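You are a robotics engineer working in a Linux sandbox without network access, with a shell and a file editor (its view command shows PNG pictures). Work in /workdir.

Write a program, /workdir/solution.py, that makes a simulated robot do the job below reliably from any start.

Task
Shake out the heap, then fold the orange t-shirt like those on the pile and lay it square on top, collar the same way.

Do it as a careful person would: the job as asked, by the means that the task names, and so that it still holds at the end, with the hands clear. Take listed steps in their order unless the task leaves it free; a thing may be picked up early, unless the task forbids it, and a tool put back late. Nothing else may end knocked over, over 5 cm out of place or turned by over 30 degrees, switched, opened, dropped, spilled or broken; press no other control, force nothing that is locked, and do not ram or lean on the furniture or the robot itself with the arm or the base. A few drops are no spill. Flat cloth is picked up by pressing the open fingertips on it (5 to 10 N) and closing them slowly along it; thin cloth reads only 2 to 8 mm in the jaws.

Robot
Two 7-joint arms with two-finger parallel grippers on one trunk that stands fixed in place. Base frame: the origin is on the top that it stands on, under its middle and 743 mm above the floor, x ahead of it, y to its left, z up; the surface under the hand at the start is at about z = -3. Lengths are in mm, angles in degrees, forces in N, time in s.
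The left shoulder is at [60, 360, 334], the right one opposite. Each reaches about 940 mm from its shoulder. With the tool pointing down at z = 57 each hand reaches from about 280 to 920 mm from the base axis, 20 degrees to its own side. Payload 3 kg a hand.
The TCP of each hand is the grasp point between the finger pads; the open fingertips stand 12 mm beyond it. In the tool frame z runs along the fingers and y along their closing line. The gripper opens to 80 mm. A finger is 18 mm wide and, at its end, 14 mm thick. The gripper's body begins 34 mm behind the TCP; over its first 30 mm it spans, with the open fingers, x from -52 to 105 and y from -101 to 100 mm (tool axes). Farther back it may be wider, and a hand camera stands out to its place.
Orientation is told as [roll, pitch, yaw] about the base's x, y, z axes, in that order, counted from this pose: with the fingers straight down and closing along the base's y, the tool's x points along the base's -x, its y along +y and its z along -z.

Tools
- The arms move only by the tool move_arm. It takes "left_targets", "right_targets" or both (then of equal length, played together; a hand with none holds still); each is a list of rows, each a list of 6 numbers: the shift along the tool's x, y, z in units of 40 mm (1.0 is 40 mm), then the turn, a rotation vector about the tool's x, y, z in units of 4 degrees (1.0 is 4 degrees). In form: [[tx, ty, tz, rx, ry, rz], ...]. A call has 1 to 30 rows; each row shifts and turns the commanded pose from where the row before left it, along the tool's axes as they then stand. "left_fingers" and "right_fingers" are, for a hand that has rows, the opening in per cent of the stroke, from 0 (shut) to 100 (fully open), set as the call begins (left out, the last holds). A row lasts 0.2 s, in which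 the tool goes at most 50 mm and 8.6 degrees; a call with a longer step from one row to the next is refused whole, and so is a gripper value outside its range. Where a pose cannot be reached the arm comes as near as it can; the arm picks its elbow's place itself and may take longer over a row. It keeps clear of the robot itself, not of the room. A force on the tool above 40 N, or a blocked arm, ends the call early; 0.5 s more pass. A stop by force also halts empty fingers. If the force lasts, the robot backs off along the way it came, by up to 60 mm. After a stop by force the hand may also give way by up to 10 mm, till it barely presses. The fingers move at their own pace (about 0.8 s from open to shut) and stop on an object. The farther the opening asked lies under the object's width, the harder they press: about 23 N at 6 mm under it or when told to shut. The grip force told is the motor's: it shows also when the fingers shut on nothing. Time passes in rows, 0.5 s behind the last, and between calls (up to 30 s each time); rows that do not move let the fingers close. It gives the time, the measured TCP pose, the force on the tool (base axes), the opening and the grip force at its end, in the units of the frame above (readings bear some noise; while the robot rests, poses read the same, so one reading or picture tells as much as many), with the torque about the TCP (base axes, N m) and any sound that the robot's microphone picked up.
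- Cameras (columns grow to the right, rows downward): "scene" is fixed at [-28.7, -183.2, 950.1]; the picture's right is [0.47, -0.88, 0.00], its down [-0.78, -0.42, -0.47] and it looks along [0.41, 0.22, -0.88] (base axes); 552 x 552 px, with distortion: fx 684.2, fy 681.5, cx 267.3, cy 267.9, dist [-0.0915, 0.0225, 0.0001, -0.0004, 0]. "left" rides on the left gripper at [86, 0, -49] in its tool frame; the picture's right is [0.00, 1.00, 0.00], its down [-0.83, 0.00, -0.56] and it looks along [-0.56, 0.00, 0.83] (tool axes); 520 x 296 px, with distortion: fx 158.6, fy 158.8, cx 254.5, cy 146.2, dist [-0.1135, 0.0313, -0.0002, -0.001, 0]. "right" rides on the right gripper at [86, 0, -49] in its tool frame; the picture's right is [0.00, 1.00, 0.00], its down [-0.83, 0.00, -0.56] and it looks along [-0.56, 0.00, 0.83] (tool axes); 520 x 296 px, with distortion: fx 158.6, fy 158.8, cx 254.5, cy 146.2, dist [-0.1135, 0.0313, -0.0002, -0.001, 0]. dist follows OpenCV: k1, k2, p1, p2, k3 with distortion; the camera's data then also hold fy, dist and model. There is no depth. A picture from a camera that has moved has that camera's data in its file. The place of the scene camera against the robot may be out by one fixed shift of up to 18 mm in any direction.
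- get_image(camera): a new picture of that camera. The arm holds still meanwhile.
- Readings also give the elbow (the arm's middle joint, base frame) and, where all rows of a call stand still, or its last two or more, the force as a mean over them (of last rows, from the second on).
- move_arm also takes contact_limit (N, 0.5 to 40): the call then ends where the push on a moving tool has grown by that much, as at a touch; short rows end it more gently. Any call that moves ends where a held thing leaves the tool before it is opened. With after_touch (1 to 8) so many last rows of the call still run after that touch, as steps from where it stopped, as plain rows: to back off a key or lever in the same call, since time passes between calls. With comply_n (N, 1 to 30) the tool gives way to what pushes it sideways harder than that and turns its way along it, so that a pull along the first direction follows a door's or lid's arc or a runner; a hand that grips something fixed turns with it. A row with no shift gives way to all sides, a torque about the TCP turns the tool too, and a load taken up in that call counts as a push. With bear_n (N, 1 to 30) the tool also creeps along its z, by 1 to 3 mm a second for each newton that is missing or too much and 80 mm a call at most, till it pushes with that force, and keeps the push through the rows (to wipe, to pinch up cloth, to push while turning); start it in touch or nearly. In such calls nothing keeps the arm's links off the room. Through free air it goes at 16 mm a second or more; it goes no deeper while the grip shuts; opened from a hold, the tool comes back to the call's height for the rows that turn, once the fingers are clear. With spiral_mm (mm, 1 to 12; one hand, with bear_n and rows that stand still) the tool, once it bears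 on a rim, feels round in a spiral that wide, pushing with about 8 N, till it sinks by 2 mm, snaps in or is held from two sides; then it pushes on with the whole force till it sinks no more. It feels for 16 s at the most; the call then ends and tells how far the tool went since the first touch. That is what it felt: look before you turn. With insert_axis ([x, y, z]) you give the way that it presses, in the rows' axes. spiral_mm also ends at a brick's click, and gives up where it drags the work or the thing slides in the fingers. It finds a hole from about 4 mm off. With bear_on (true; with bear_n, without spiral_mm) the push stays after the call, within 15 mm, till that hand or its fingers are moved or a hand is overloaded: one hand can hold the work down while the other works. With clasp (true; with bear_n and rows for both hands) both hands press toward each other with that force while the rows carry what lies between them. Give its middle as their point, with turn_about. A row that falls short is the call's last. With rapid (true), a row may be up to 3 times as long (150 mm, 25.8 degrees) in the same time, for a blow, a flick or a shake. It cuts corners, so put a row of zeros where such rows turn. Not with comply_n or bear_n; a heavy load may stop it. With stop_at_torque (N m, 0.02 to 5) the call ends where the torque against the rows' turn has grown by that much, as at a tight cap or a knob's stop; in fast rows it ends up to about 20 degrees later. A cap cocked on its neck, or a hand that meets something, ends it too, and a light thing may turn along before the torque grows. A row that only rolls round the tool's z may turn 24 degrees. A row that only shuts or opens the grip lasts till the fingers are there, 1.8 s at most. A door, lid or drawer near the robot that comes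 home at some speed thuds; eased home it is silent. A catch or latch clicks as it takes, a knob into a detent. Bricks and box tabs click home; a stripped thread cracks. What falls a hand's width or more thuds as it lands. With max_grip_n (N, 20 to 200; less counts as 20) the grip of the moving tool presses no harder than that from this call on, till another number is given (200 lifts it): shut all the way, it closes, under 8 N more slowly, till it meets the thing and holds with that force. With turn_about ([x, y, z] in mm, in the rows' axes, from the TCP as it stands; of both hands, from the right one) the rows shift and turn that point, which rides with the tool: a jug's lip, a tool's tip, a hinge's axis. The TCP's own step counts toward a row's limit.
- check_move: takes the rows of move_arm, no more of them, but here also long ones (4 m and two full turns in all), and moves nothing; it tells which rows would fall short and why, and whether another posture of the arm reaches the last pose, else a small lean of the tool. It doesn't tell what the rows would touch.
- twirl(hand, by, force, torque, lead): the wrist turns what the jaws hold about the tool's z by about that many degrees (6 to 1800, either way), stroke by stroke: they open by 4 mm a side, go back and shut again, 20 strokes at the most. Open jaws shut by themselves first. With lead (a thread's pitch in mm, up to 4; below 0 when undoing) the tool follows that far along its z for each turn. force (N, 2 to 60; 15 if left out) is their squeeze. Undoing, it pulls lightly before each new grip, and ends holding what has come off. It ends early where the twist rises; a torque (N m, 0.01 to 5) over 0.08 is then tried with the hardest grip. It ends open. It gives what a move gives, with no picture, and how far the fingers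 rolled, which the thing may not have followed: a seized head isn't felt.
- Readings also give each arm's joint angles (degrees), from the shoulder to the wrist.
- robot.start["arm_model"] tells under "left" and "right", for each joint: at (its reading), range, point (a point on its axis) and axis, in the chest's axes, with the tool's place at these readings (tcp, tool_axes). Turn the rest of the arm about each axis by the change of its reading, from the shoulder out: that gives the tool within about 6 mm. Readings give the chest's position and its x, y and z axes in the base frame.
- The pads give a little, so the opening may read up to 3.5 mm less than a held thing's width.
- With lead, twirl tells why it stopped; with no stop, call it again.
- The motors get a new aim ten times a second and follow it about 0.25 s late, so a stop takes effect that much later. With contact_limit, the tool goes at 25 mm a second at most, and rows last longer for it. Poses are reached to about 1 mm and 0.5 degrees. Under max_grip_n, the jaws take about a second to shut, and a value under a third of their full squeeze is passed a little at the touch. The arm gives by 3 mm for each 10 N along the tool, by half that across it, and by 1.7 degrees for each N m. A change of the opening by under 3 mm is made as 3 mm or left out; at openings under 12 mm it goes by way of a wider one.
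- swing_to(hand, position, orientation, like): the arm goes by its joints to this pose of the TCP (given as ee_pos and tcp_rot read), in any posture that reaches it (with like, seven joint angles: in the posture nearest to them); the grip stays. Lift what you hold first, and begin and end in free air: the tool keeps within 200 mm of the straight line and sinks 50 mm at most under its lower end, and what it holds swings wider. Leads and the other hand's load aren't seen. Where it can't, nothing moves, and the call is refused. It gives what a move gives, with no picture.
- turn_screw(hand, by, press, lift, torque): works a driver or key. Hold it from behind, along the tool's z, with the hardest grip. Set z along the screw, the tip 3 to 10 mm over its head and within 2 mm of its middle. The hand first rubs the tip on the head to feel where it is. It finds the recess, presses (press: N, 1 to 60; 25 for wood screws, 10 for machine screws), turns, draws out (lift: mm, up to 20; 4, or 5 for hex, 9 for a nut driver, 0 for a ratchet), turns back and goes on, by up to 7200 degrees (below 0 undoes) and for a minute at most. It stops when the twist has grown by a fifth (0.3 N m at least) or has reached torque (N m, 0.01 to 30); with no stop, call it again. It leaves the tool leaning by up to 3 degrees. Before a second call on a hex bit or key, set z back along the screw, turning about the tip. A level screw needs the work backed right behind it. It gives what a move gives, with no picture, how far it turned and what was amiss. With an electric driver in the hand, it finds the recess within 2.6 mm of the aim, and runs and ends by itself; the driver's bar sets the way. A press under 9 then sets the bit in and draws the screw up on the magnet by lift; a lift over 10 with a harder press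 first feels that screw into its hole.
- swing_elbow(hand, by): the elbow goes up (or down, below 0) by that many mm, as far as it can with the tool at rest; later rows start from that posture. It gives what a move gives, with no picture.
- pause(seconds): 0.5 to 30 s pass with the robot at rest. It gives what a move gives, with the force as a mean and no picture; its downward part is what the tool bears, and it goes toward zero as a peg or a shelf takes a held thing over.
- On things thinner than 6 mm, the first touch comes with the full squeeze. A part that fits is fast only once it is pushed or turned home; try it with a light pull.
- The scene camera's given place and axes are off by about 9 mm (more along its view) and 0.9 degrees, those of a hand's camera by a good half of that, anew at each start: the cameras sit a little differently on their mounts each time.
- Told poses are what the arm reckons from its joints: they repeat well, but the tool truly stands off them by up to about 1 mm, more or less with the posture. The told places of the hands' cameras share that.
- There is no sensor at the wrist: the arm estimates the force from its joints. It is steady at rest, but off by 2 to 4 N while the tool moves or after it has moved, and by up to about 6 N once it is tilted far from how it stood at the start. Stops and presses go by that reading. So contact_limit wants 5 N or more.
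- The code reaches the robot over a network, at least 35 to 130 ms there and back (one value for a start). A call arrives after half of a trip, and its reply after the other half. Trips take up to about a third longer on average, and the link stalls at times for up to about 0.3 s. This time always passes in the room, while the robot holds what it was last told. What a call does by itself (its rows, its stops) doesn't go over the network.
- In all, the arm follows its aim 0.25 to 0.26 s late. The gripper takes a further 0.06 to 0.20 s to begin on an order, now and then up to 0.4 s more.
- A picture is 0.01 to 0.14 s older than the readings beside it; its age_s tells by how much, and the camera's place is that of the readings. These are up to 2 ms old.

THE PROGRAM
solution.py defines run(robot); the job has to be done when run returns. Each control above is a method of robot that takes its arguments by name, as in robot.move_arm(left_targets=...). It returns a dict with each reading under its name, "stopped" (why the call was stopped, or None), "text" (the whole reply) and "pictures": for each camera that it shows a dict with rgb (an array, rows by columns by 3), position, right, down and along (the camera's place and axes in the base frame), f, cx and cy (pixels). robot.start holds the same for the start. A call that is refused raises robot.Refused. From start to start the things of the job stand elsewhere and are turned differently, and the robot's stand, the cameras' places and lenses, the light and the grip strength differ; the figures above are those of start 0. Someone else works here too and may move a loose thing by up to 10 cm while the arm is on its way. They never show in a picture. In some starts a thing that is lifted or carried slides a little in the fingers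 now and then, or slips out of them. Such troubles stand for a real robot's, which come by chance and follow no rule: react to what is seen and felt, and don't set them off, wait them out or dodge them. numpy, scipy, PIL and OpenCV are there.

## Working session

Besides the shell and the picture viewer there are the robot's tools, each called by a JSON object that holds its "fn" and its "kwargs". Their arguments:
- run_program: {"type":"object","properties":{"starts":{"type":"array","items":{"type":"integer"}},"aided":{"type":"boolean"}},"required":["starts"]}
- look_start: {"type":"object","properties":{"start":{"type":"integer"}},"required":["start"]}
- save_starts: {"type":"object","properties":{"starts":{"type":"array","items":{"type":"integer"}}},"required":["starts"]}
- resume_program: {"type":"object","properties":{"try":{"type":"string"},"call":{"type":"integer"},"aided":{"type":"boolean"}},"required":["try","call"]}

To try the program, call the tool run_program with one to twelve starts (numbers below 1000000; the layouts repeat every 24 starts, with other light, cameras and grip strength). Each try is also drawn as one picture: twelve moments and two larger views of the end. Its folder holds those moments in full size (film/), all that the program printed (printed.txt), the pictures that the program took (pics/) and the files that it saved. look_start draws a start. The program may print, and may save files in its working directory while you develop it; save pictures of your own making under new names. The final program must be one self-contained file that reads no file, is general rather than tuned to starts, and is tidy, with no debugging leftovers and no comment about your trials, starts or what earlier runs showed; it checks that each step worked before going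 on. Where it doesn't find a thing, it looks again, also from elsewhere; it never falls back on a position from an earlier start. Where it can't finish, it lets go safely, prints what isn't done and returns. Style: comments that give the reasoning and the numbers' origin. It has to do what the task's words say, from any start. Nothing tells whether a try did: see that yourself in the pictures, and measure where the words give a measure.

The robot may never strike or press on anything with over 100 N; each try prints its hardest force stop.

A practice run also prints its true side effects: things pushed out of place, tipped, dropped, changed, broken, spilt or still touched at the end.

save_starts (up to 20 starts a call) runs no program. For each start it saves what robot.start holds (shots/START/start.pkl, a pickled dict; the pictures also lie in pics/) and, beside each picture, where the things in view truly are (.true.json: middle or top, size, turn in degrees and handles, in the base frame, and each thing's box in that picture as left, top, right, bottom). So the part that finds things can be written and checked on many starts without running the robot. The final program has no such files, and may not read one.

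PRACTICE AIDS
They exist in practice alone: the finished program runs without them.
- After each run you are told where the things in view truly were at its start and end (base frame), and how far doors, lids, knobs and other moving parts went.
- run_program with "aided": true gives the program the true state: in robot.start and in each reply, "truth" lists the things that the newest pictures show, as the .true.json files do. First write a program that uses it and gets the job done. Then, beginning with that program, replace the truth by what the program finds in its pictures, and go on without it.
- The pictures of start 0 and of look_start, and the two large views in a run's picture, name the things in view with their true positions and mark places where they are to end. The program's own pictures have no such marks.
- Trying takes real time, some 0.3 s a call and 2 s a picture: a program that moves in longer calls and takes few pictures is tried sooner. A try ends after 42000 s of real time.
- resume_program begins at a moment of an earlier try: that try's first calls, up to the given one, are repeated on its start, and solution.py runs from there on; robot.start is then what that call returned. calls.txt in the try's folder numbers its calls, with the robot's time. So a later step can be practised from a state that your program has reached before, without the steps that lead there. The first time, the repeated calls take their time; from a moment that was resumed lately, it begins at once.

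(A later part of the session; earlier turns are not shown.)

View /workdir/view/a.png

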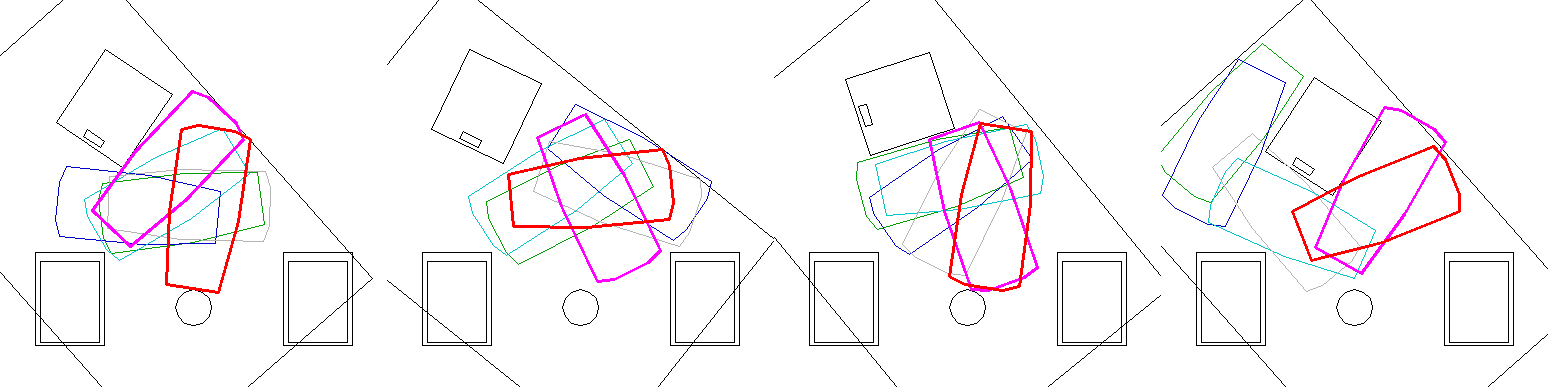

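```bash
cd /workdir && cat > /tmp/e.py <<'E'
import sys; sys.path.insert(0,'/workdir/dev')
from ed import *
between(P,"        lying = room.lying(outline, paths(places)[:, 2:]).min(-1)\n","        return np.min(merits, axis=0) - norm(moves)",'''        lying = room.lying(outline, paths(places)[:, 2:])
        merits = [later(places), lying.min(-1) + 15, room.holding(press, places), np.full(len(places), AMPLE),
                  AMPLE + 2 * room.grid.sample(room.on_table, in_places(body, places)).min(-1)]
        moves = frame.to_local(in_places(outline, places)) - outline
        if lead is None:          # an end that is pushed against something would be crushed
            merits.append(4 * (lying[:, -1] + 8))
        else:
            merits.append((moves @ lead - 0.7 * abs(moves @ left_of(lead))).min(-1) + AMPLE)
''')
sub(P,"""        plans += [(scores[k], {hand: way[k] for hand, way in ways.items()}) for k in np.argsort(-scores)[:3]]
""","""        plans += [(scores[k], part(ways, k)) for k in np.argsort(-scores)[:3] if merits[k] > worthwhile]
""")
sub(P,"""    places, merits = best_places(rate, places)
    plans = []
""","""    places, merits = best_places(rate, places)
    plans, worthwhile = [], rate(here[None])[0] + 4       # a slide ends so far off its aim
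""")
sub(P,"""                plans += [(scores[k], {hand: way[k] for hand, way in ways.items()})
                          for k in best_by_heading""","""                plans += [(scores[k], part(ways, k)) for k in best_by_heading""")
between(J,"        plans = ranked(slide_plans(","            return frame\n        self.stroke","""        if not (ways := self.get_ready(slide_plans(self.room, frame, shape.outline, press, later, lead))):
""")
sub(V,"       # its outline in pixels from its tip","       # in pixels from its tip")
E
python3 /tmp/e.py && bash dev/build.sh; cat > /tmp/a.py <<'E'
import sys; sys.path.insert(0,'/workdir/dev')
from show import *
for s,k,pl in ((1009,13,(503,166,-120)),):
    d=loadlook(f'runs/047_start{s}/look{k:02d}.pkl'); r=Room(d['table'],d['pile'])
    holds=fold_holds(np.array([[458,83],[458,-83.]]),(209,0),180,END_BITE,(22,22))[::2]
    print(s,r.lying(STRIP.outline,np.array(pl)),r.holding(holds,np.array(pl)))
E
python3 /tmp/a.py;  (OMP_NUM_THREADS=1 OPENBLAS_NUM_THREADS=1 python3 -u dev/sim.py 3 4 12 25 1 0 23 13 10 6 9 396 36 > /tmp/sim.out 2>&1 &) ; sleep 300; cut -c1-200 /tmp/sim.out
```

```text
1009 8.768068466960067 -128.0289868164822
3 38s T36 E4 G17d fo4 sl11 fo20 sl-87 sl5 fo13 _c-2
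4 72s T20 E-46 G-10d fo1 fo-7 sl-22 sl-17 fo6 _c-8
12 33s T14 E-33 G-63s fo-8 sl2 fo14 sl-32 sl-32 sl-41 < a fold could not be made> <CRASH AttributeError("'NoneTyp>
25 22s T19 E-19 G-15d fo-8 sl14 sl14 fo17 sl-101 sl-14 fo-21 _c-1
1 14s T35 E3 G-2d fo-4 fo-8 sl-24 sl-7 sl-5 fo-14 _c-2
0 43s T9 E35 G35d fo24 fo12 sl-17 fo16 sl-6 pu3
23 32s T12 E25 G13d fo-1 sl17 fo23 sl-63 fo23 sl-41 _c-6 pu-18
13 16s T24 E0 G-8d fo11 sl-3 fo5 sl-54 sl-2 fo0 _c-3
10 37s T36 E6 G-4d fo21 fo-2 sl-42 fo10 _c-4
6 16s T20 E-3 G-5d sm33 fo3 sl-24 fo-17 sl-19 sl-10 fo-5 _c0
9 21s T9 E-3 G1d fo-2 sl14 fo14 sl-9 fo5 _c-5
396 20s T9 E-57 G-36d sm15 sm24 G-10d fo-8 sl-22 fo-20 sl-23 sl-27 fo-23 _c-2
36 20s T8 E-47 G-67d sm33 fo-8 sl-19 fo-18 sl-24 sl-29 fo-21 _c-3
```

```bash
cd /workdir && cat > /tmp/a.py <<'E'
import sys,pickle,re; sys.path.insert(0,'/workdir/dev')
import sol; from sol import *
exec(open('dev/hook.py').read().split('def why')[1].join(['def why','']))
np.set_printoptions(precision=0,suppress=True,linewidth=200)
to,ta,po,pa,c=pickle.load(open('dev/lay2.pkl','rb'))[12]; room=Room(Frame(to,ta),Frame(po,pa))
holds=fold_holds(np.array([[458,83],[458,-83.]]),(209,0),180,END_BITE,(22,22))[::2]
outline=STRIP.outline; here=np.array([229,237,316.]); middle=outline.mean(0); shares=np.linspace(0,1,7)[:,None]
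def paths(places):
    steps = here + shares * (places - here)[:, None]
    middles = in_places(middle, steps)
    steps[..., :2] += middles[:, :1] + shares * (middles[:, -1:] - middles[:, :1]) - middles
    return steps
P=np.array([[305,247,268.],[290,150,275],[280,60,265],[330,200,255],[317,-194,97+360],[262,-69,84]])
press=pinch_at((390,0),(70,0))
print('later',room.holding(holds,P)); print('lying',room.lying(outline,paths(P))); print('press',room.holding(press,P))
for p in P:
    print([why(room,w) for w in room.manned(in_places(press,p))], '|', [why(room,w) for w in room.manned(in_places(holds,p))])
print([room.margin(w) for w in room.manned(in_places(press[0],paths(P)))])
E
python3 /tmp/a.py
```

```text
later [ -24. -147. -181.  -27.  -20.  -20.]
lying [[   7.   17.   31.   35.   36.   39.   33.]
 [   7.   27.   21.   17.   13.    8.    5.]
 [   7.   24.   17.   11.    4.   -1.   -5.]
 [   7.   24.   32.   33.   36.   33.   27.]
 [   7.  -19.  -71.  -70.  -45.  -47.   50.]
 [   7.  -75. -162. -125.  -96.  -14.   24.]]
press [ 21.  22. -26.   5.   5. -17.]
['arms@0=-78 jointR@0=15 piler@0=16', 'jointR@0=26 jointL@0=34 pilel@0=41'] | ['arms@2=-67 jointL@3=-36 piler@3=-24', 'arms@3=-44 pilel@3=-24 jointR@0=-7']
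['arms@0=-55 jointL@0=29 piler@0=56', 'jointR@0=22 nearr@0=41 jointL@0=53'] | ['fingr@0=-147 arms@1=-26 piler@3=-24', 'fingl@0=-147 arms@0=-55 pilel@3=-24']
['arms@0=-53 fingl@0=17 mastL@0=54', 'jointR@0=-46 nearr@0=-22 selfR@0=3'] | ['fingr@0=-181 arms@0=-83 fingl@0=-36', 'fingl@0=-181 jointR@0=-116 nearr@0=-81']
['arms@0=-33 piler@0=29 jointR@0=56', 'jointL@0=26 jointR@0=29 pilel@0=29'] | ['arms@2=-55 piler@3=-24 jointR@0=-2', 'jointR@0=-530 nearr@0=-48 arms@1=-43']
['jointR@0=29 pilel@0=32 jointL@0=37', 'arms@0=-65 piler@0=24 mastR@0=100'] | ['arms@3=-40 pilel@0=-18 jointR@3=-2', 'jointL@0=-557 arms@0=-44 nearl@0=-30']
['jointL@0=-38 nearl@0=-11 pilel@0=24', 'arms@0=-34 piler@0=28 jointR@0=49'] | ['arms@0=-41 pilel@0=-11 mastR@0=10', 'jointL@0=-48 arms@0=-44 nearl@0=-25']
[array([ -39.,  -28.,  -26.,  -35.,   -6., -159.]), array([  -8.,    5.,  -46.,   -7.,  -32., -201.])]
```

```bash
cd /workdir && cat > /tmp/e.py <<'E'
import sys; sys.path.insert(0,'/workdir/dev')
from ed import *
between(P,"        # No lean of the hand makes room for a fingertip","    def fingers",'''        # No lean of the hand makes room for a fingertip, so that counts double, and more once it would touch.
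        beside = np.min([on_table - 6, from_things - 18, -grid.depth_in(grid.fill(*FOOT_PLATES)) - 10], 0)
        self.for_finger = np.minimum(2 * beside, 8 * beside + 48)

''')
sub(P,"self.fingers(way[0]) > -22","self.fingers(way[0]) > BARRED")
sub(P,"room.fingers(holds).min() > -22","room.fingers(holds).min() > BARRED")
sub(P,"FINGER_SPAN = 56 ","BARRED = -40                      # the merit at which a fingertip would come down on an edge\nFINGER_SPAN = 56 ")
sub(P,"""        if lead is None:          # an end that is pushed against something would be crushed
            merits.append(4 * (lying[:, -1] + 8))
        else:
""","""        if lead is None:          # an end that is pushed against something would be crushed
            merits.append(4 * (lying[:, -1] + 4))
        else:
""")
sub(P,"cramped = np.maximum(0.8 * FINGER_SPAN - self.grid.sample(self.for_finger, places), 0)","cramped = np.maximum(0.8 * FINGER_SPAN - self.grid.sample(self.for_finger, places), 0)")
E
python3 /tmp/e.py && bash dev/build.sh; grep -n "for_finger\|fingers(" src/*.py | cut -c1-150; (OMP_NUM_THREADS=1 OPENBLAS_NUM_THREADS=1 python3 -u dev/sim.py 12 25 4 1 13 6 396 36 8 19 20 32 > /tmp/sim.out 2>&1 &) ; sleep 170; cut -c1-200 /tmp/sim.out
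```

```text
src/40_plan.py:97:        self.for_finger = np.minimum(2 * beside, 8 * beside + 48)
src/40_plan.py:99:    def fingers(self, poses):
src/40_plan.py:100:        return self.grid.sample(self.for_finger, abreast(poses[..., :2], poses[..., 3], FINGER_SPAN)).min(-1)
src/40_plan.py:105:        cramped = np.maximum(0.8 * FINGER_SPAN - self.grid.sample(self.for_finger, places), 0)
src/40_plan.py:120:        return self.over_pile(way).min() > -12 and (way[0, 2] > PILE_HEIGHT or self.fingers(way[0]) > BARRED)
src/40_plan.py:156:        ends = np.minimum(self.fingers(first), self.grid.sample(self.for_release, last[..., :2]))
src/40_plan.py:277:            at_pinch = min(room.margin(part(ways, np.s_[0, :1])), *room.fingers(holds[0, 0]))
src/40_plan.py:377:        if room.fingers(holds).min() > BARRED:
12 33s T14 E-45 G-59s fo1 sl5 sl5 sl7 fo11 sl-39 sl-19 fo-18 sl-34 _c-7
25 104s T19 E-21 G-17d sl-102 fo-10 sl13 sl13 fo16 sl-104 sl-14 fo-9 sl-61 sl9 sl-96 _c-6
4 49s T20 E-36 G-52s fo4 sl4 sl11 fo17 sl-27 fo-19 _c-4
1 12s T35 E-1 G-4d fo1 fo-8 sl-19 sl-9 fo-8 _c-1
13 18s T24 E2 G-7d fo10 sl-2 fo5 sl-54 sl-4 fo0 _c-3
6 16s T20 E-38 G-11d sm33 fo4 sl-24 fo-18 sl-18 fo-8 _c-2
396 24s T10 E-59 G-33d sm15 sm15 G-13d fo-8 sl-26 fo-20 sl-27 fo-23 sl-62 _c-4
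36 19s T5 E-55 G-63d fo-8 sl-21 fo-20 sl-23 sl-30 fo-23 sl-62 _c-3
8 19s T18 E-22 G-39s fo-6 sl4 fo14 sl-70 fo-20 sl-34 _c-3
19 15s T23 E-18 G-13d fo30 sl-6 fo-3 sl-2 fo21 sl-38 _c-1
```

```bash
cd /workdir && pkill -f dev/sim.py; cat > /tmp/e.py <<'E'
import sys; sys.path.insert(0,'/workdir/dev')
from ed import *
between(P,"        # No lean of the hand makes room for a fingertip","    def fingers",'''        # No lean of the hand makes room for a fingertip, so that counts double.
        self.for_finger = 2 * np.min([on_table - 6, from_things - 18, -grid.depth_in(grid.fill(*FOOT_PLATES)) - 10], 0)

''')
sub(P,"BARRED = -40 ","BARRED = -22 ")
sub(P,"    def laying(self, length",'''    def folding(self, holds, places):
        """The same for a fold, whose pinches can't be set elsewhere: it falls steeply as they get barred."""
        fingers = self.fingers(in_places(holds[0], places)).min(-1)
        return np.minimum(self.holding(holds[::2], places), 4 * (fingers - BARRED) - 40)

    def laying(self, length''')
sub(J,"return self.room.holding(holds[::2], places) - roomy * nearness","return self.room.folding(holds, places) - roomy * nearness")
sub(J,"roomy = self.room.holding(holds[::2], frame.place)","roomy = self.room.folding(holds, frame.place)")
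sub(J,"self.room.holding(end_fold(cloth, frame, END_BITE)[::2], places)","self.room.folding(end_fold(cloth, frame, END_BITE), places)")
E
python3 /tmp/e.py && bash dev/build.sh; (OMP_NUM_THREADS=1 OPENBLAS_NUM_THREADS=1 python3 -u dev/sim.py 12 25 4 1 13 6 396 36 8 19 20 32 > /tmp/sim.out 2>&1 &) ; sleep 180; cut -c1-200 /tmp/sim.out
```

```text
12 29s T14 E-33 G-63s fo-8 sl3 fo15 sl-36 fo-34 _c-1
25 21s T19 E-19 G-15d fo-8 sl15 sl12 fo16 sl-103 sl-80 sl-15 fo-22 _c-1
4 58s T20 E-46 G-10d fo1 fo-7 sl-22 sl-9 fo11 _c-13
1 11s T35 E3 G-2d fo-4 fo-8 sl-25 sl-10 sl-9 fo-8 _c-1
13 14s T24 E0 G-8d fo11 sl-3 fo5 sl-53 sl-3 fo-1 _c-3 pu73
6 13s T20 E-3 G-5d sm33 fo3 sl-26 fo-20 sl-23 sl-6 fo-4 _c-2
396 19s T9 E-57 G-36d sm15 sm24 G-10d fo-8 sl-24 fo-23 sl-22 sl-28 fo-24 sl-62 _c-4
36 20s T8 E-47 G-67d sm33 fo-8 sl-20 fo-22 sl-23 sl-29 fo-24 sl-60 _c-4
8 15s T17 E-6 G-3d fo-2 sl3 fo14 sl-69 fo-9 _c-6
19 11s T21 E-20 G-13d fo17 sl-5 fo0 sl-3 fo19 _c-1
20 14s T28 E9 G21d fo35 fo4 sl-7 fo-2 sl-47 _c-3
32 19s T13 E11 G-19d fo24 sl9 fo19 sl-57 fo20 _c-2
```

```bash
cd /workdir && sed -i '/^ATTEMPTS=/d' dev/h2.py && bash dev/build.sh dev/hook.py dev/h2.py && rm -rf /tmp/src048 && cp -r src /tmp/src048 && cat > /tmp/a.py <<'E'
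import sys; sys.path.insert(0,'/workdir/dev')
from show import *
d=loadlook('runs/047_start1016/look12.pkl'); V=d['V']; P=d['pile']
c=find_packet(V,d['table'],d['z'],P,P.origin)[0]
fr=find_print(V,d['z']+np.median(c.height[c.mask]),Frame(c.middle,P.angle),40)
print([round(v) for v in faults(c,packet_frame(c,P.angle),fr,42).values()],[round(v) for v in faults(c,packet_frame(c,P.angle),None,42).values()])
d=loadlook('runs/047_start1016/look05.pkl'); print(find_cloth(d['V'],d['table'],d['z'],d['pile']).area)
E
python3 /tmp/a.py
```

```text
[-18, -9, -14, -7, -28] [-18, -9, -14, -7, 14]
182430
```

{"fn": "run_program", "kwargs": {"starts": [2000,2001,2002,2003,2004,2005,2006,2007,2008,2009,2010,2011]}}

```text
start 2000: the program ran to its end; ended at 1171 s after 698 calls; force stops 0; side effects: none; picture: runs/048_start2000/film.png
truly, at the start (base frame, mm): orange t-shirt middle [152.0, -62.0, 30.0], its own corners (two of the hem, then the upper outer ends) [[133.0, 0.0, -4.0], [177.0, -54.0, -4.0], [134.0, -162.0, -1.0], [114.0, -84.0, -4.0]], the middle of its top edge [123.0, -73.0, 63.0], 17% lying open; folded orange t-shirt middle [389.0, 258.0, 26.0], turned 101.0 degrees; folded orange t-shirt middle [376.0, 258.0, 5.0], turned 98.0 degrees
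truly, at the end (base frame, mm): orange t-shirt middle [399.0, 269.0, 51.0], its own corners (two of the hem, then the upper outer ends) [[289.0, 236.0, 47.0], [282.0, 263.0, 50.0], [392.0, 349.0, 45.0], [367.0, 286.0, 61.0]], the middle of its top edge [299.0, 261.0, 63.0], 26% lying open; folded orange t-shirt middle [389.0, 258.0, 26.0], turned 101.0 degrees; folded orange t-shirt middle [376.0, 258.0, 5.0], turned 98.0 degrees
A shake went wrong: a hand fell short of its aim
A shake went wrong: a pinch caught no cloth
A shake went wrong: a pinch caught no cloth
A shake went wrong: a pinch caught no cloth
Beginning anew: the shirt would not lie flat
The shirt is folded and lies on the pile.

start 2001: the program ran to its end; ended at 1816 s after 1164 calls; force stops 0; side effects: none; picture: runs/048_start2001/film.png
truly, at the start (base frame, mm): orange t-shirt middle [162.0, -93.0, 35.0], its own corners (two of the hem, then the upper outer ends) [[152.0, -30.0, 1.0], [188.0, -89.0, 1.0], [130.0, -190.0, 3.0], [121.0, -110.0, 0.0]], the middle of its top edge [132.0, -100.0, 68.0], 17% lying open; folded orange t-shirt middle [338.0, 277.0, 31.0], turned 116.0 degrees
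truly, at the end (base frame, mm): orange t-shirt middle [346.0, 283.0, 57.0], its own corners (two of the hem, then the upper outer ends) [[274.0, 186.0, 48.0], [208.0, 290.0, 54.0], [288.0, 364.0, 51.0], [292.0, 299.0, 65.0]], the middle of its top edge [259.0, 224.0, 59.0], 27% lying open; folded orange t-shirt middle [338.0, 277.0, 31.0], turned 116.0 degrees; folded orange t-shirt middle [326.0, 279.0, 10.0], turned 114.0 degrees
A fold went wrong: stopped in row 3 (left hand): the arm was blocked (arm near the other arm); the commanded pose is now the measured one
  return _methods._mean(a, axis=axis, dtype=dtype,
  ret = ret.dtype.type(ret / rcount)
Beginning anew: the folded shirt is not of the pile's size
Beginning anew: a fold could not be made
The shirt is folded and lies on the pile.

start 2002: the program ran to its end; ended at 779 s after 454 calls; force stops 0; side effects: none; picture: runs/048_start2002/film.png
truly, at the start (base frame, mm): orange t-shirt middle [205.0, 128.0, 34.0], its own corners (two of the hem, then the upper outer ends) [[232.0, 187.0, 1.0], [228.0, 118.0, 1.0], [124.0, 67.0, 3.0], [161.0, 138.0, 0.0]], the middle of its top edge [176.0, 139.0, 68.0], 17% lying open; folded orange t-shirt middle [697.0, 143.0, 30.0], turned 33.0 degrees; folded orange t-shirt middle [701.0, 156.0, 9.0], turned 31.0 degrees
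truly, at the end (base frame, mm): orange t-shirt middle [717.0, 134.0, 55.0], its own corners (two of the hem, then the upper outer ends) [[655.0, 228.0, 46.0], [672.0, 222.0, 56.0], [690.0, 141.0, 58.0], [687.0, 57.0, 50.0]], the middle of its top edge [647.0, 229.0, 51.0], 25% lying open; folded orange t-shirt middle [708.0, 142.0, 30.0], turned 32.0 degrees; folded orange t-shirt middle [704.0, 157.0, 9.0], turned 30.0 degrees
A shake went wrong: stopped in row 13 (left hand): the arm was blocked (arm near the other arm); the commanded pose is now the measured one
A shake went wrong: a hand fell short of its aim
The shirt is folded and lies on the pile.

start 2003: the program ran to its end; ended at 502 s after 307 calls; force stops 0; side effects: none; picture: runs/048_start2003/film.png
truly, at the start (base frame, mm): orange t-shirt middle [330.0, 77.0, 32.0], its own corners (two of the hem, then the upper outer ends) [[277.0, 39.0, -2.0], [314.0, 98.0, -2.0], [430.0, 91.0, 1.0], [363.0, 47.0, -2.0]], the middle of its top edge [349.0, 53.0, 66.0], 17% lying open
truly, at the end (base frame, mm): orange t-shirt middle [-192.0, -79.0, 51.0], its own corners (two of the hem, then the upper outer ends) [[-153.0, -181.0, 48.0], [-191.0, -203.0, 48.0], [-248.0, -136.0, 47.0], [-208.0, -143.0, 63.0]], the middle of its top edge [-157.0, -182.0, 54.0], 26% lying open; folded orange t-shirt middle [-190.0, -75.0, 28.0], turned -160.0 degrees; folded orange t-shirt middle [-199.0, -89.0, 7.0], turned -162.0 degrees
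The shirt is folded and lies on the pile.

start 2004: the program ran to its end; ended at 1800 s after 1041 calls; force stops 0; side effects: none; picture: runs/048_start2004/film.png
truly, at the start (base frame, mm): orange t-shirt middle [219.0, 35.0, 33.0], its own corners (two of the hem, then the upper outer ends) [[270.0, 76.0, -1.0], [235.0, 15.0, -1.0], [119.0, 17.0, 2.0], [184.0, 63.0, -1.0]], the middle of its top edge [198.0, 58.0, 67.0], 17% lying open; folded orange t-shirt middle [582.0, 227.0, 29.0], turned 56.0 degrees; folded orange t-shirt middle [572.0, 236.0, 8.0], turned 54.0 degrees
truly, at the end (base frame, mm): orange t-shirt middle [586.0, 217.0, 54.0], its own corners (two of the hem, then the upper outer ends) [[460.0, 232.0, 53.0], [502.0, 308.0, 65.0], [545.0, 238.0, 47.0], [543.0, 163.0, 50.0]], the middle of its top edge [507.0, 292.0, 69.0], 28% lying open; folded orange t-shirt middle [582.0, 227.0, 29.0], turned 56.0 degrees; folded orange t-shirt middle [572.0, 236.0, 8.0], turned 54.0 degrees
A shake went wrong: stopped in row 29 (left hand): the arm was blocked (arm near the other arm); the commanded pose is now the measured one
A shake went wrong: a hand fell short of its aim
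A shake went wrong: a pinch caught no cloth
Beginning anew: a fold came out untidy
The shirt is folded and lies on the pile.

start 2005: the program ran to its end; ended at 863 s after 557 calls; force stops 0; side effects: none; picture: runs/048_start2005/film.png
truly, at the start (base frame, mm): orange t-shirt middle [227.0, 31.0, 35.0], its own corners (two of the hem, then the upper outer ends) [[246.0, 93.0, 1.0], [252.0, 24.0, 1.0], [156.0, -41.0, 4.0], [183.0, 35.0, 0.0]], the middle of its top edge [197.0, 39.0, 68.0], 17% lying open; folded orange t-shirt middle [652.0, 106.0, 31.0], turned 56.0 degrees; folded orange t-shirt middle [644.0, 117.0, 10.0], turned 53.0 degrees
truly, at the end (base frame, mm): orange t-shirt middle [671.0, 96.0, 55.0], its own corners (two of the hem, then the upper outer ends) [[538.0, 139.0, 50.0], [614.0, 223.0, 49.0], [700.0, 160.0, 49.0], [638.0, 0.0, 48.0]], the middle of its top edge [587.0, 160.0, 59.0], 28% lying open; folded orange t-shirt middle [651.0, 107.0, 31.0], turned 56.0 degrees; folded orange t-shirt middle [643.0, 117.0, 10.0], turned 53.0 degrees
The shirt is folded and lies on the pile.

start 2006: the program ran to its end; ended at 1546 s after 914 calls; force stops 0; side effects: none; picture: runs/048_start2006/film.png
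truly, at the start (base frame, mm): orange t-shirt middle [139.0, 68.0, 28.0], its own corners (two of the hem, then the upper outer ends) [[104.0, 14.0, -6.0], [117.0, 82.0, -6.0], [228.0, 117.0, -3.0], [181.0, 52.0, -6.0]], the middle of its top edge [166.0, 53.0, 62.0], 17% lying open
truly, at the end (base frame, mm): orange t-shirt middle [-312.0, -42.0, 46.0], its own corners (two of the hem, then the upper outer ends) [[-227.0, -114.0, 45.0], [-303.0, -173.0, 51.0], [-264.0, -101.0, 40.0], [-223.0, -15.0, 42.0]], the middle of its top edge [-247.0, -136.0, 41.0], 28% lying open; folded orange t-shirt middle [-320.0, -67.0, 3.0], turned -149.0 degrees
Beginning anew: the folded shirt is not square on the pile
The shirt is folded and lies on the pile.

start 2007: the program ran to its end; ended at 528 s after 328 calls; force stops 0; side effects: none; picture: runs/048_start2007/film.png
truly, at the start (base frame, mm): orange t-shirt middle [200.0, 131.0, 31.0], its own corners (two of the hem, then the upper outer ends) [[155.0, 84.0, -2.0], [180.0, 148.0, -2.0], [295.0, 163.0, 0.0], [238.0, 108.0, -3.0]], the middle of its top edge [223.0, 111.0, 65.0], 17% lying open
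truly, at the end (base frame, mm): orange t-shirt middle [-260.0, -44.0, 51.0], its own corners (two of the hem, then the upper outer ends) [[-162.0, -94.0, 47.0], [-188.0, -162.0, 49.0], [-223.0, -13.0, 57.0], [-236.0, 20.0, 46.0]], the middle of its top edge [-169.0, -120.0, 47.0], 25% lying open; folded orange t-shirt middle [-260.0, -53.0, 27.0], turned -124.0 degrees; folded orange t-shirt middle [-250.0, -62.0, 6.0], turned -127.0 degrees
The shirt is folded and lies on the pile.

start 2008: the program ran to its end; ended at 4851 s after 2826 calls; force stops 0; side effects: none; picture: runs/048_start2008/film.png
truly, at the start (base frame, mm): orange t-shirt middle [195.0, 28.0, 33.0], its own corners (two of the hem, then the upper outer ends) [[183.0, -36.0, 0.0], [170.0, 32.0, 0.0], [258.0, 107.0, 2.0], [240.0, 30.0, -1.0]], the middle of its top edge [226.0, 24.0, 67.0], 17% lying open
truly, at the end (base frame, mm): orange t-shirt middle [-240.0, -194.0, 54.0], its own corners (two of the hem, then the upper outer ends) [[-143.0, -272.0, 46.0], [-212.0, -310.0, 51.0], [-217.0, -244.0, 58.0], [-154.0, -168.0, 52.0]], the middle of its top edge [-179.0, -278.0, 62.0], 27% lying open; folded orange t-shirt middle [-226.0, -211.0, 29.0], turned -144.0 degrees; folded orange t-shirt middle [-231.0, -228.0, 9.0], turned -147.0 degrees
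Beginning anew: a fold came out untidy
Beginning anew: the folded shirt is not of the pile's size
Beginning anew: the folded shirt is not square on the pile
Laying the folded shirt went wrong: a hand fell short of its aim
Beginning anew: the folded shirt is not of the pile's size
Laying the folded shirt went wrong: a hand fell short of its aim
Beginning anew: the folded shirt is not square on the pile
A shake went wrong: stopped in row 7 (left hand): the held thing left the tool; the commanded pose is now the measured one
Beginning anew: stopped in row 5 (left hand): the arm was blocked (arm near the other arm); the commanded pose is now the measured one
Laying the folded shirt went wrong: a hand fell short of its aim
Not quite done: the folded shirt has cloth sticking out

start 2009: the program ran to its end; ended at 636 s after 378 calls; force stops 0; side effects: none; picture: runs/048_start2009/film.png
truly, at the start (base frame, mm): orange t-shirt middle [299.0, 53.0, 30.0], its own corners (two of the hem, then the upper outer ends) [[261.0, 0.0, -3.0], [277.0, 68.0, -4.0], [389.0, 98.0, -1.0], [340.0, 36.0, -4.0]], the middle of its top edge [325.0, 36.0, 64.0], 17% lying open
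truly, at the end (base frame, mm): orange t-shirt middle [-207.0, -159.0, 52.0], its own corners (two of the hem, then the upper outer ends) [[-112.0, -209.0, 42.0], [-161.0, -273.0, 40.0], [-237.0, -249.0, 54.0], [-165.0, -118.0, 50.0]], the middle of its top edge [-106.0, -214.0, 38.0], 28% lying open; folded orange t-shirt middle [-200.0, -164.0, 26.0], turned -128.0 degrees; folded orange t-shirt middle [-190.0, -174.0, 5.0], turned -131.0 degrees
The shirt is folded and lies on the pile.

start 2010: the program ran to its end; ended at 1013 s after 609 calls; force stops 0; side effects: none; picture: runs/048_start2010/film.png
truly, at the start (base frame, mm): orange t-shirt middle [296.0, 52.0, 30.0], its own corners (two of the hem, then the upper outer ends) [[289.0, -12.0, -4.0], [270.0, 54.0, -4.0], [352.0, 137.0, -2.0], [340.0, 58.0, -5.0]], the middle of its top edge [326.0, 51.0, 63.0], 17% lying open
truly, at the end (base frame, mm): orange t-shirt middle [-206.0, -139.0, 48.0], its own corners (two of the hem, then the upper outer ends) [[-104.0, -205.0, 53.0], [-132.0, -241.0, 45.0], [-171.0, -141.0, 49.0], [-159.0, -38.0, 33.0]], the middle of its top edge [-114.0, -198.0, 53.0], 27% lying open; folded orange t-shirt middle [-197.0, -147.0, 26.0], turned -121.0 degrees; folded orange t-shirt middle [-186.0, -156.0, 5.0], turned -124.0 degrees
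Stacking went wrong: a pinch caught no cloth
The shirt is folded and lies on the pile.

start 2011: the program ran to its end; ended at 501 s after 324 calls; force stops 0; side effects: none; picture: runs/048_start2011/film.png
truly, at the start (base frame, mm): orange t-shirt middle [182.0, -45.0, 33.0], its own corners (two of the hem, then the upper outer ends) [[155.0, 14.0, -1.0], [206.0, -33.0, -1.0], [179.0, -146.0, 2.0], [148.0, -72.0, -1.0]], the middle of its top edge [156.0, -60.0, 66.0], 17% lying open; folded orange t-shirt middle [400.0, 371.0, 29.0], turned 62.0 degrees; folded orange t-shirt middle [395.0, 380.0, 8.0], turned 60.0 degrees
truly, at the end (base frame, mm): orange t-shirt middle [407.0, 367.0, 52.0], its own corners (two of the hem, then the upper outer ends) [[290.0, 390.0, 57.0], [343.0, 434.0, 61.0], [445.0, 457.0, 46.0], [371.0, 427.0, 54.0]], the middle of its top edge [303.0, 416.0, 50.0], 28% lying open; folded orange t-shirt middle [400.0, 371.0, 29.0], turned 62.0 degrees; folded orange t-shirt middle [395.0, 380.0, 8.0], turned 60.0 degrees
A shake went wrong: a pinch caught no cloth
The shirt is folded and lies on the pile.
```

```bash
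cd /workdir; ls; ls runs | tail -14; cat dev/t37.py | head -50
```

```text
__pycache__
dev
pics
runs
shots
solution.py
src
src_old1
start0
view
047_start388
047_start396
048_start2000
048_start2001
048_start2002
048_start2003
048_start2004
048_start2005
048_start2006
048_start2007
048_start2008
048_start2009
048_start2010
048_start2011
import sys,time; sys.path.insert(0,'/workdir/dev')
from show import *
from multiprocessing import Pool
size=int(os.environ.get('S',200))
def one(a):
    s,k=a.split(':'); al=sorted(glob.glob(f'runs/{sys.argv[1]}_start{s}/look*.pkl')); f=al[int(k)-(int(k)>0)]
    d=loadlook(f); V=d['V']; P=d['pile']; t=d['truth'].get('shirt'); q=np.array(t['corners'])[:,:2] if t else np.array([np.mean([v.position[:2] for v in V],0)])
    c=find_packet(V,d['table'],d['z'],P,q.mean(0))[0]
    g=Grid(P.to_local(q.mean(0))*(.6 if norm(q.mean(0)-P.origin)<250 else 1),180,360/size); xy=P.to_base(g.xy); h=c.grid.sample(DBG['height'],xy)
    hm=cv2.applyColorMap(np.uint8(np.clip(h/100,0,1)*255),cv2.COLORMAP_TURBO); hm[c.grid.sample(DBG['cloth']*1.,xy)<.5]//=4
    ms=[rgbmap(v,xy,h+DBG['bias']+d['z']) for v in V]; w=np.array([np.exp(-norm(xy-v.position[:2])/25)*np.isfinite(m[...,0]) for v,m in zip(V,ms)])[...,None]
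    im=np.ascontiguousarray(np.uint8((np.nan_to_num(ms)*w).sum(0)/(w.sum(0)+1e-12))[...,::-1])
    px=lambda p:np.int32(g.index(P.to_local(p))[:,::-1]*16)
    for m in (hm,im):
        cv2.polylines(m,[px(P.to_base(box(-122,122,-107,107)))],True,(90,90,90),1,cv2.LINE_AA,4)
        for p in px(q): cv2.circle(m,tuple((p//16).tolist()),2,(255,0,255),-1)
    cv2.polylines(hm,[px(c.edge)],True,(255,255,255),1,cv2.LINE_AA,4)
    return np.vstack([im[::-1,::-1],hm[::-1,::-1]][:int(os.environ.get("N",2))]),s+':'+f[-6:-4]
r=Pool(2).map(one,sys.argv[2:])
n=int(os.environ.get('C',7)); ims=[np.ascontiguousarray(x[0]) for x in r]
for im,x in zip(ims,r): cv2.putText(im,x[1],(3,12),0,.4,(255,255,255),1)
while len(ims)%n and len(ims)>n: ims.append(ims[0]*0)
cv2.imwrite('view/a.jpg',np.vstack([np.hstack(ims[i:i+n]) for i in range(0,len(ims),n)]),[1,90])
```

```bash
cd /workdir; S=250 N=1 C=6 python3 dev/t37.py 048 2000:-1 2001:-1 2002:-1 2003:-1 2004:-1 2005:-1 2006:-1 2007:-1 2008:-1 2009:-1 2010:-1 2011:-1; ls runs/048_start2008
```

```text
calls.txt
film
film.png
log.txt
look01.pkl
look02.pkl
look03.pkl
look04.pkl
look05.pkl
look06.pkl
look07.pkl
look08.pkl
look09.pkl
look10.pkl
look100.pkl
look101.pkl
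look102.pkl
look103.pkl
look104.pkl
look105.pkl
look106.pkl
look107.pkl
look11.pkl
look12.pkl
look13.pkl
look14.pkl
look15.pkl
look16.pkl
look17.pkl
look18.pkl
look19.pkl
look20.pkl
look21.pkl
look22.pkl
look23.pkl
look24.pkl
look25.pkl
look26.pkl
look27.pkl
look28.pkl
look29.pkl
look30.pkl
look31.pkl
look32.pkl
look33.pkl
look34.pkl
look35.pkl
look36.pkl
look37.pkl
look38.pkl
look39.pkl
look40.pkl
look41.pkl
look42.pkl
look43.pkl
look44.pkl
look45.pkl
look46.pkl
look47.pkl
look48.pkl
look49.pkl
look50.pkl
look51.pkl
look52.pkl
look53.pkl
look54.pkl
look55.pkl
look56.pkl
look57.pkl
look58.pkl
look59.pkl
look60.pkl
look61.pkl
look62.pkl
look63.pkl
look64.pkl
look65.pkl
look66.pkl
look67.pkl
look68.pkl
look69.pkl
look70.pkl
look71.pkl
look72.pkl
look73.pkl
look74.pkl
look75.pkl
look76.pkl
look77.pkl
look78.pkl
look79.pkl
look80.pkl
look81.pkl
look82.pkl
look83.pkl
look84.pkl
look85.pkl
look86.pkl
look87.pkl
look88.pkl
look89.pkl
look90.pkl
look91.pkl
look92.pkl
look93.pkl
look94.pkl
look95.pkl
look96.pkl
look97.pkl
look98.pkl
look99.pkl
pics
printed.txt
solution.py
```

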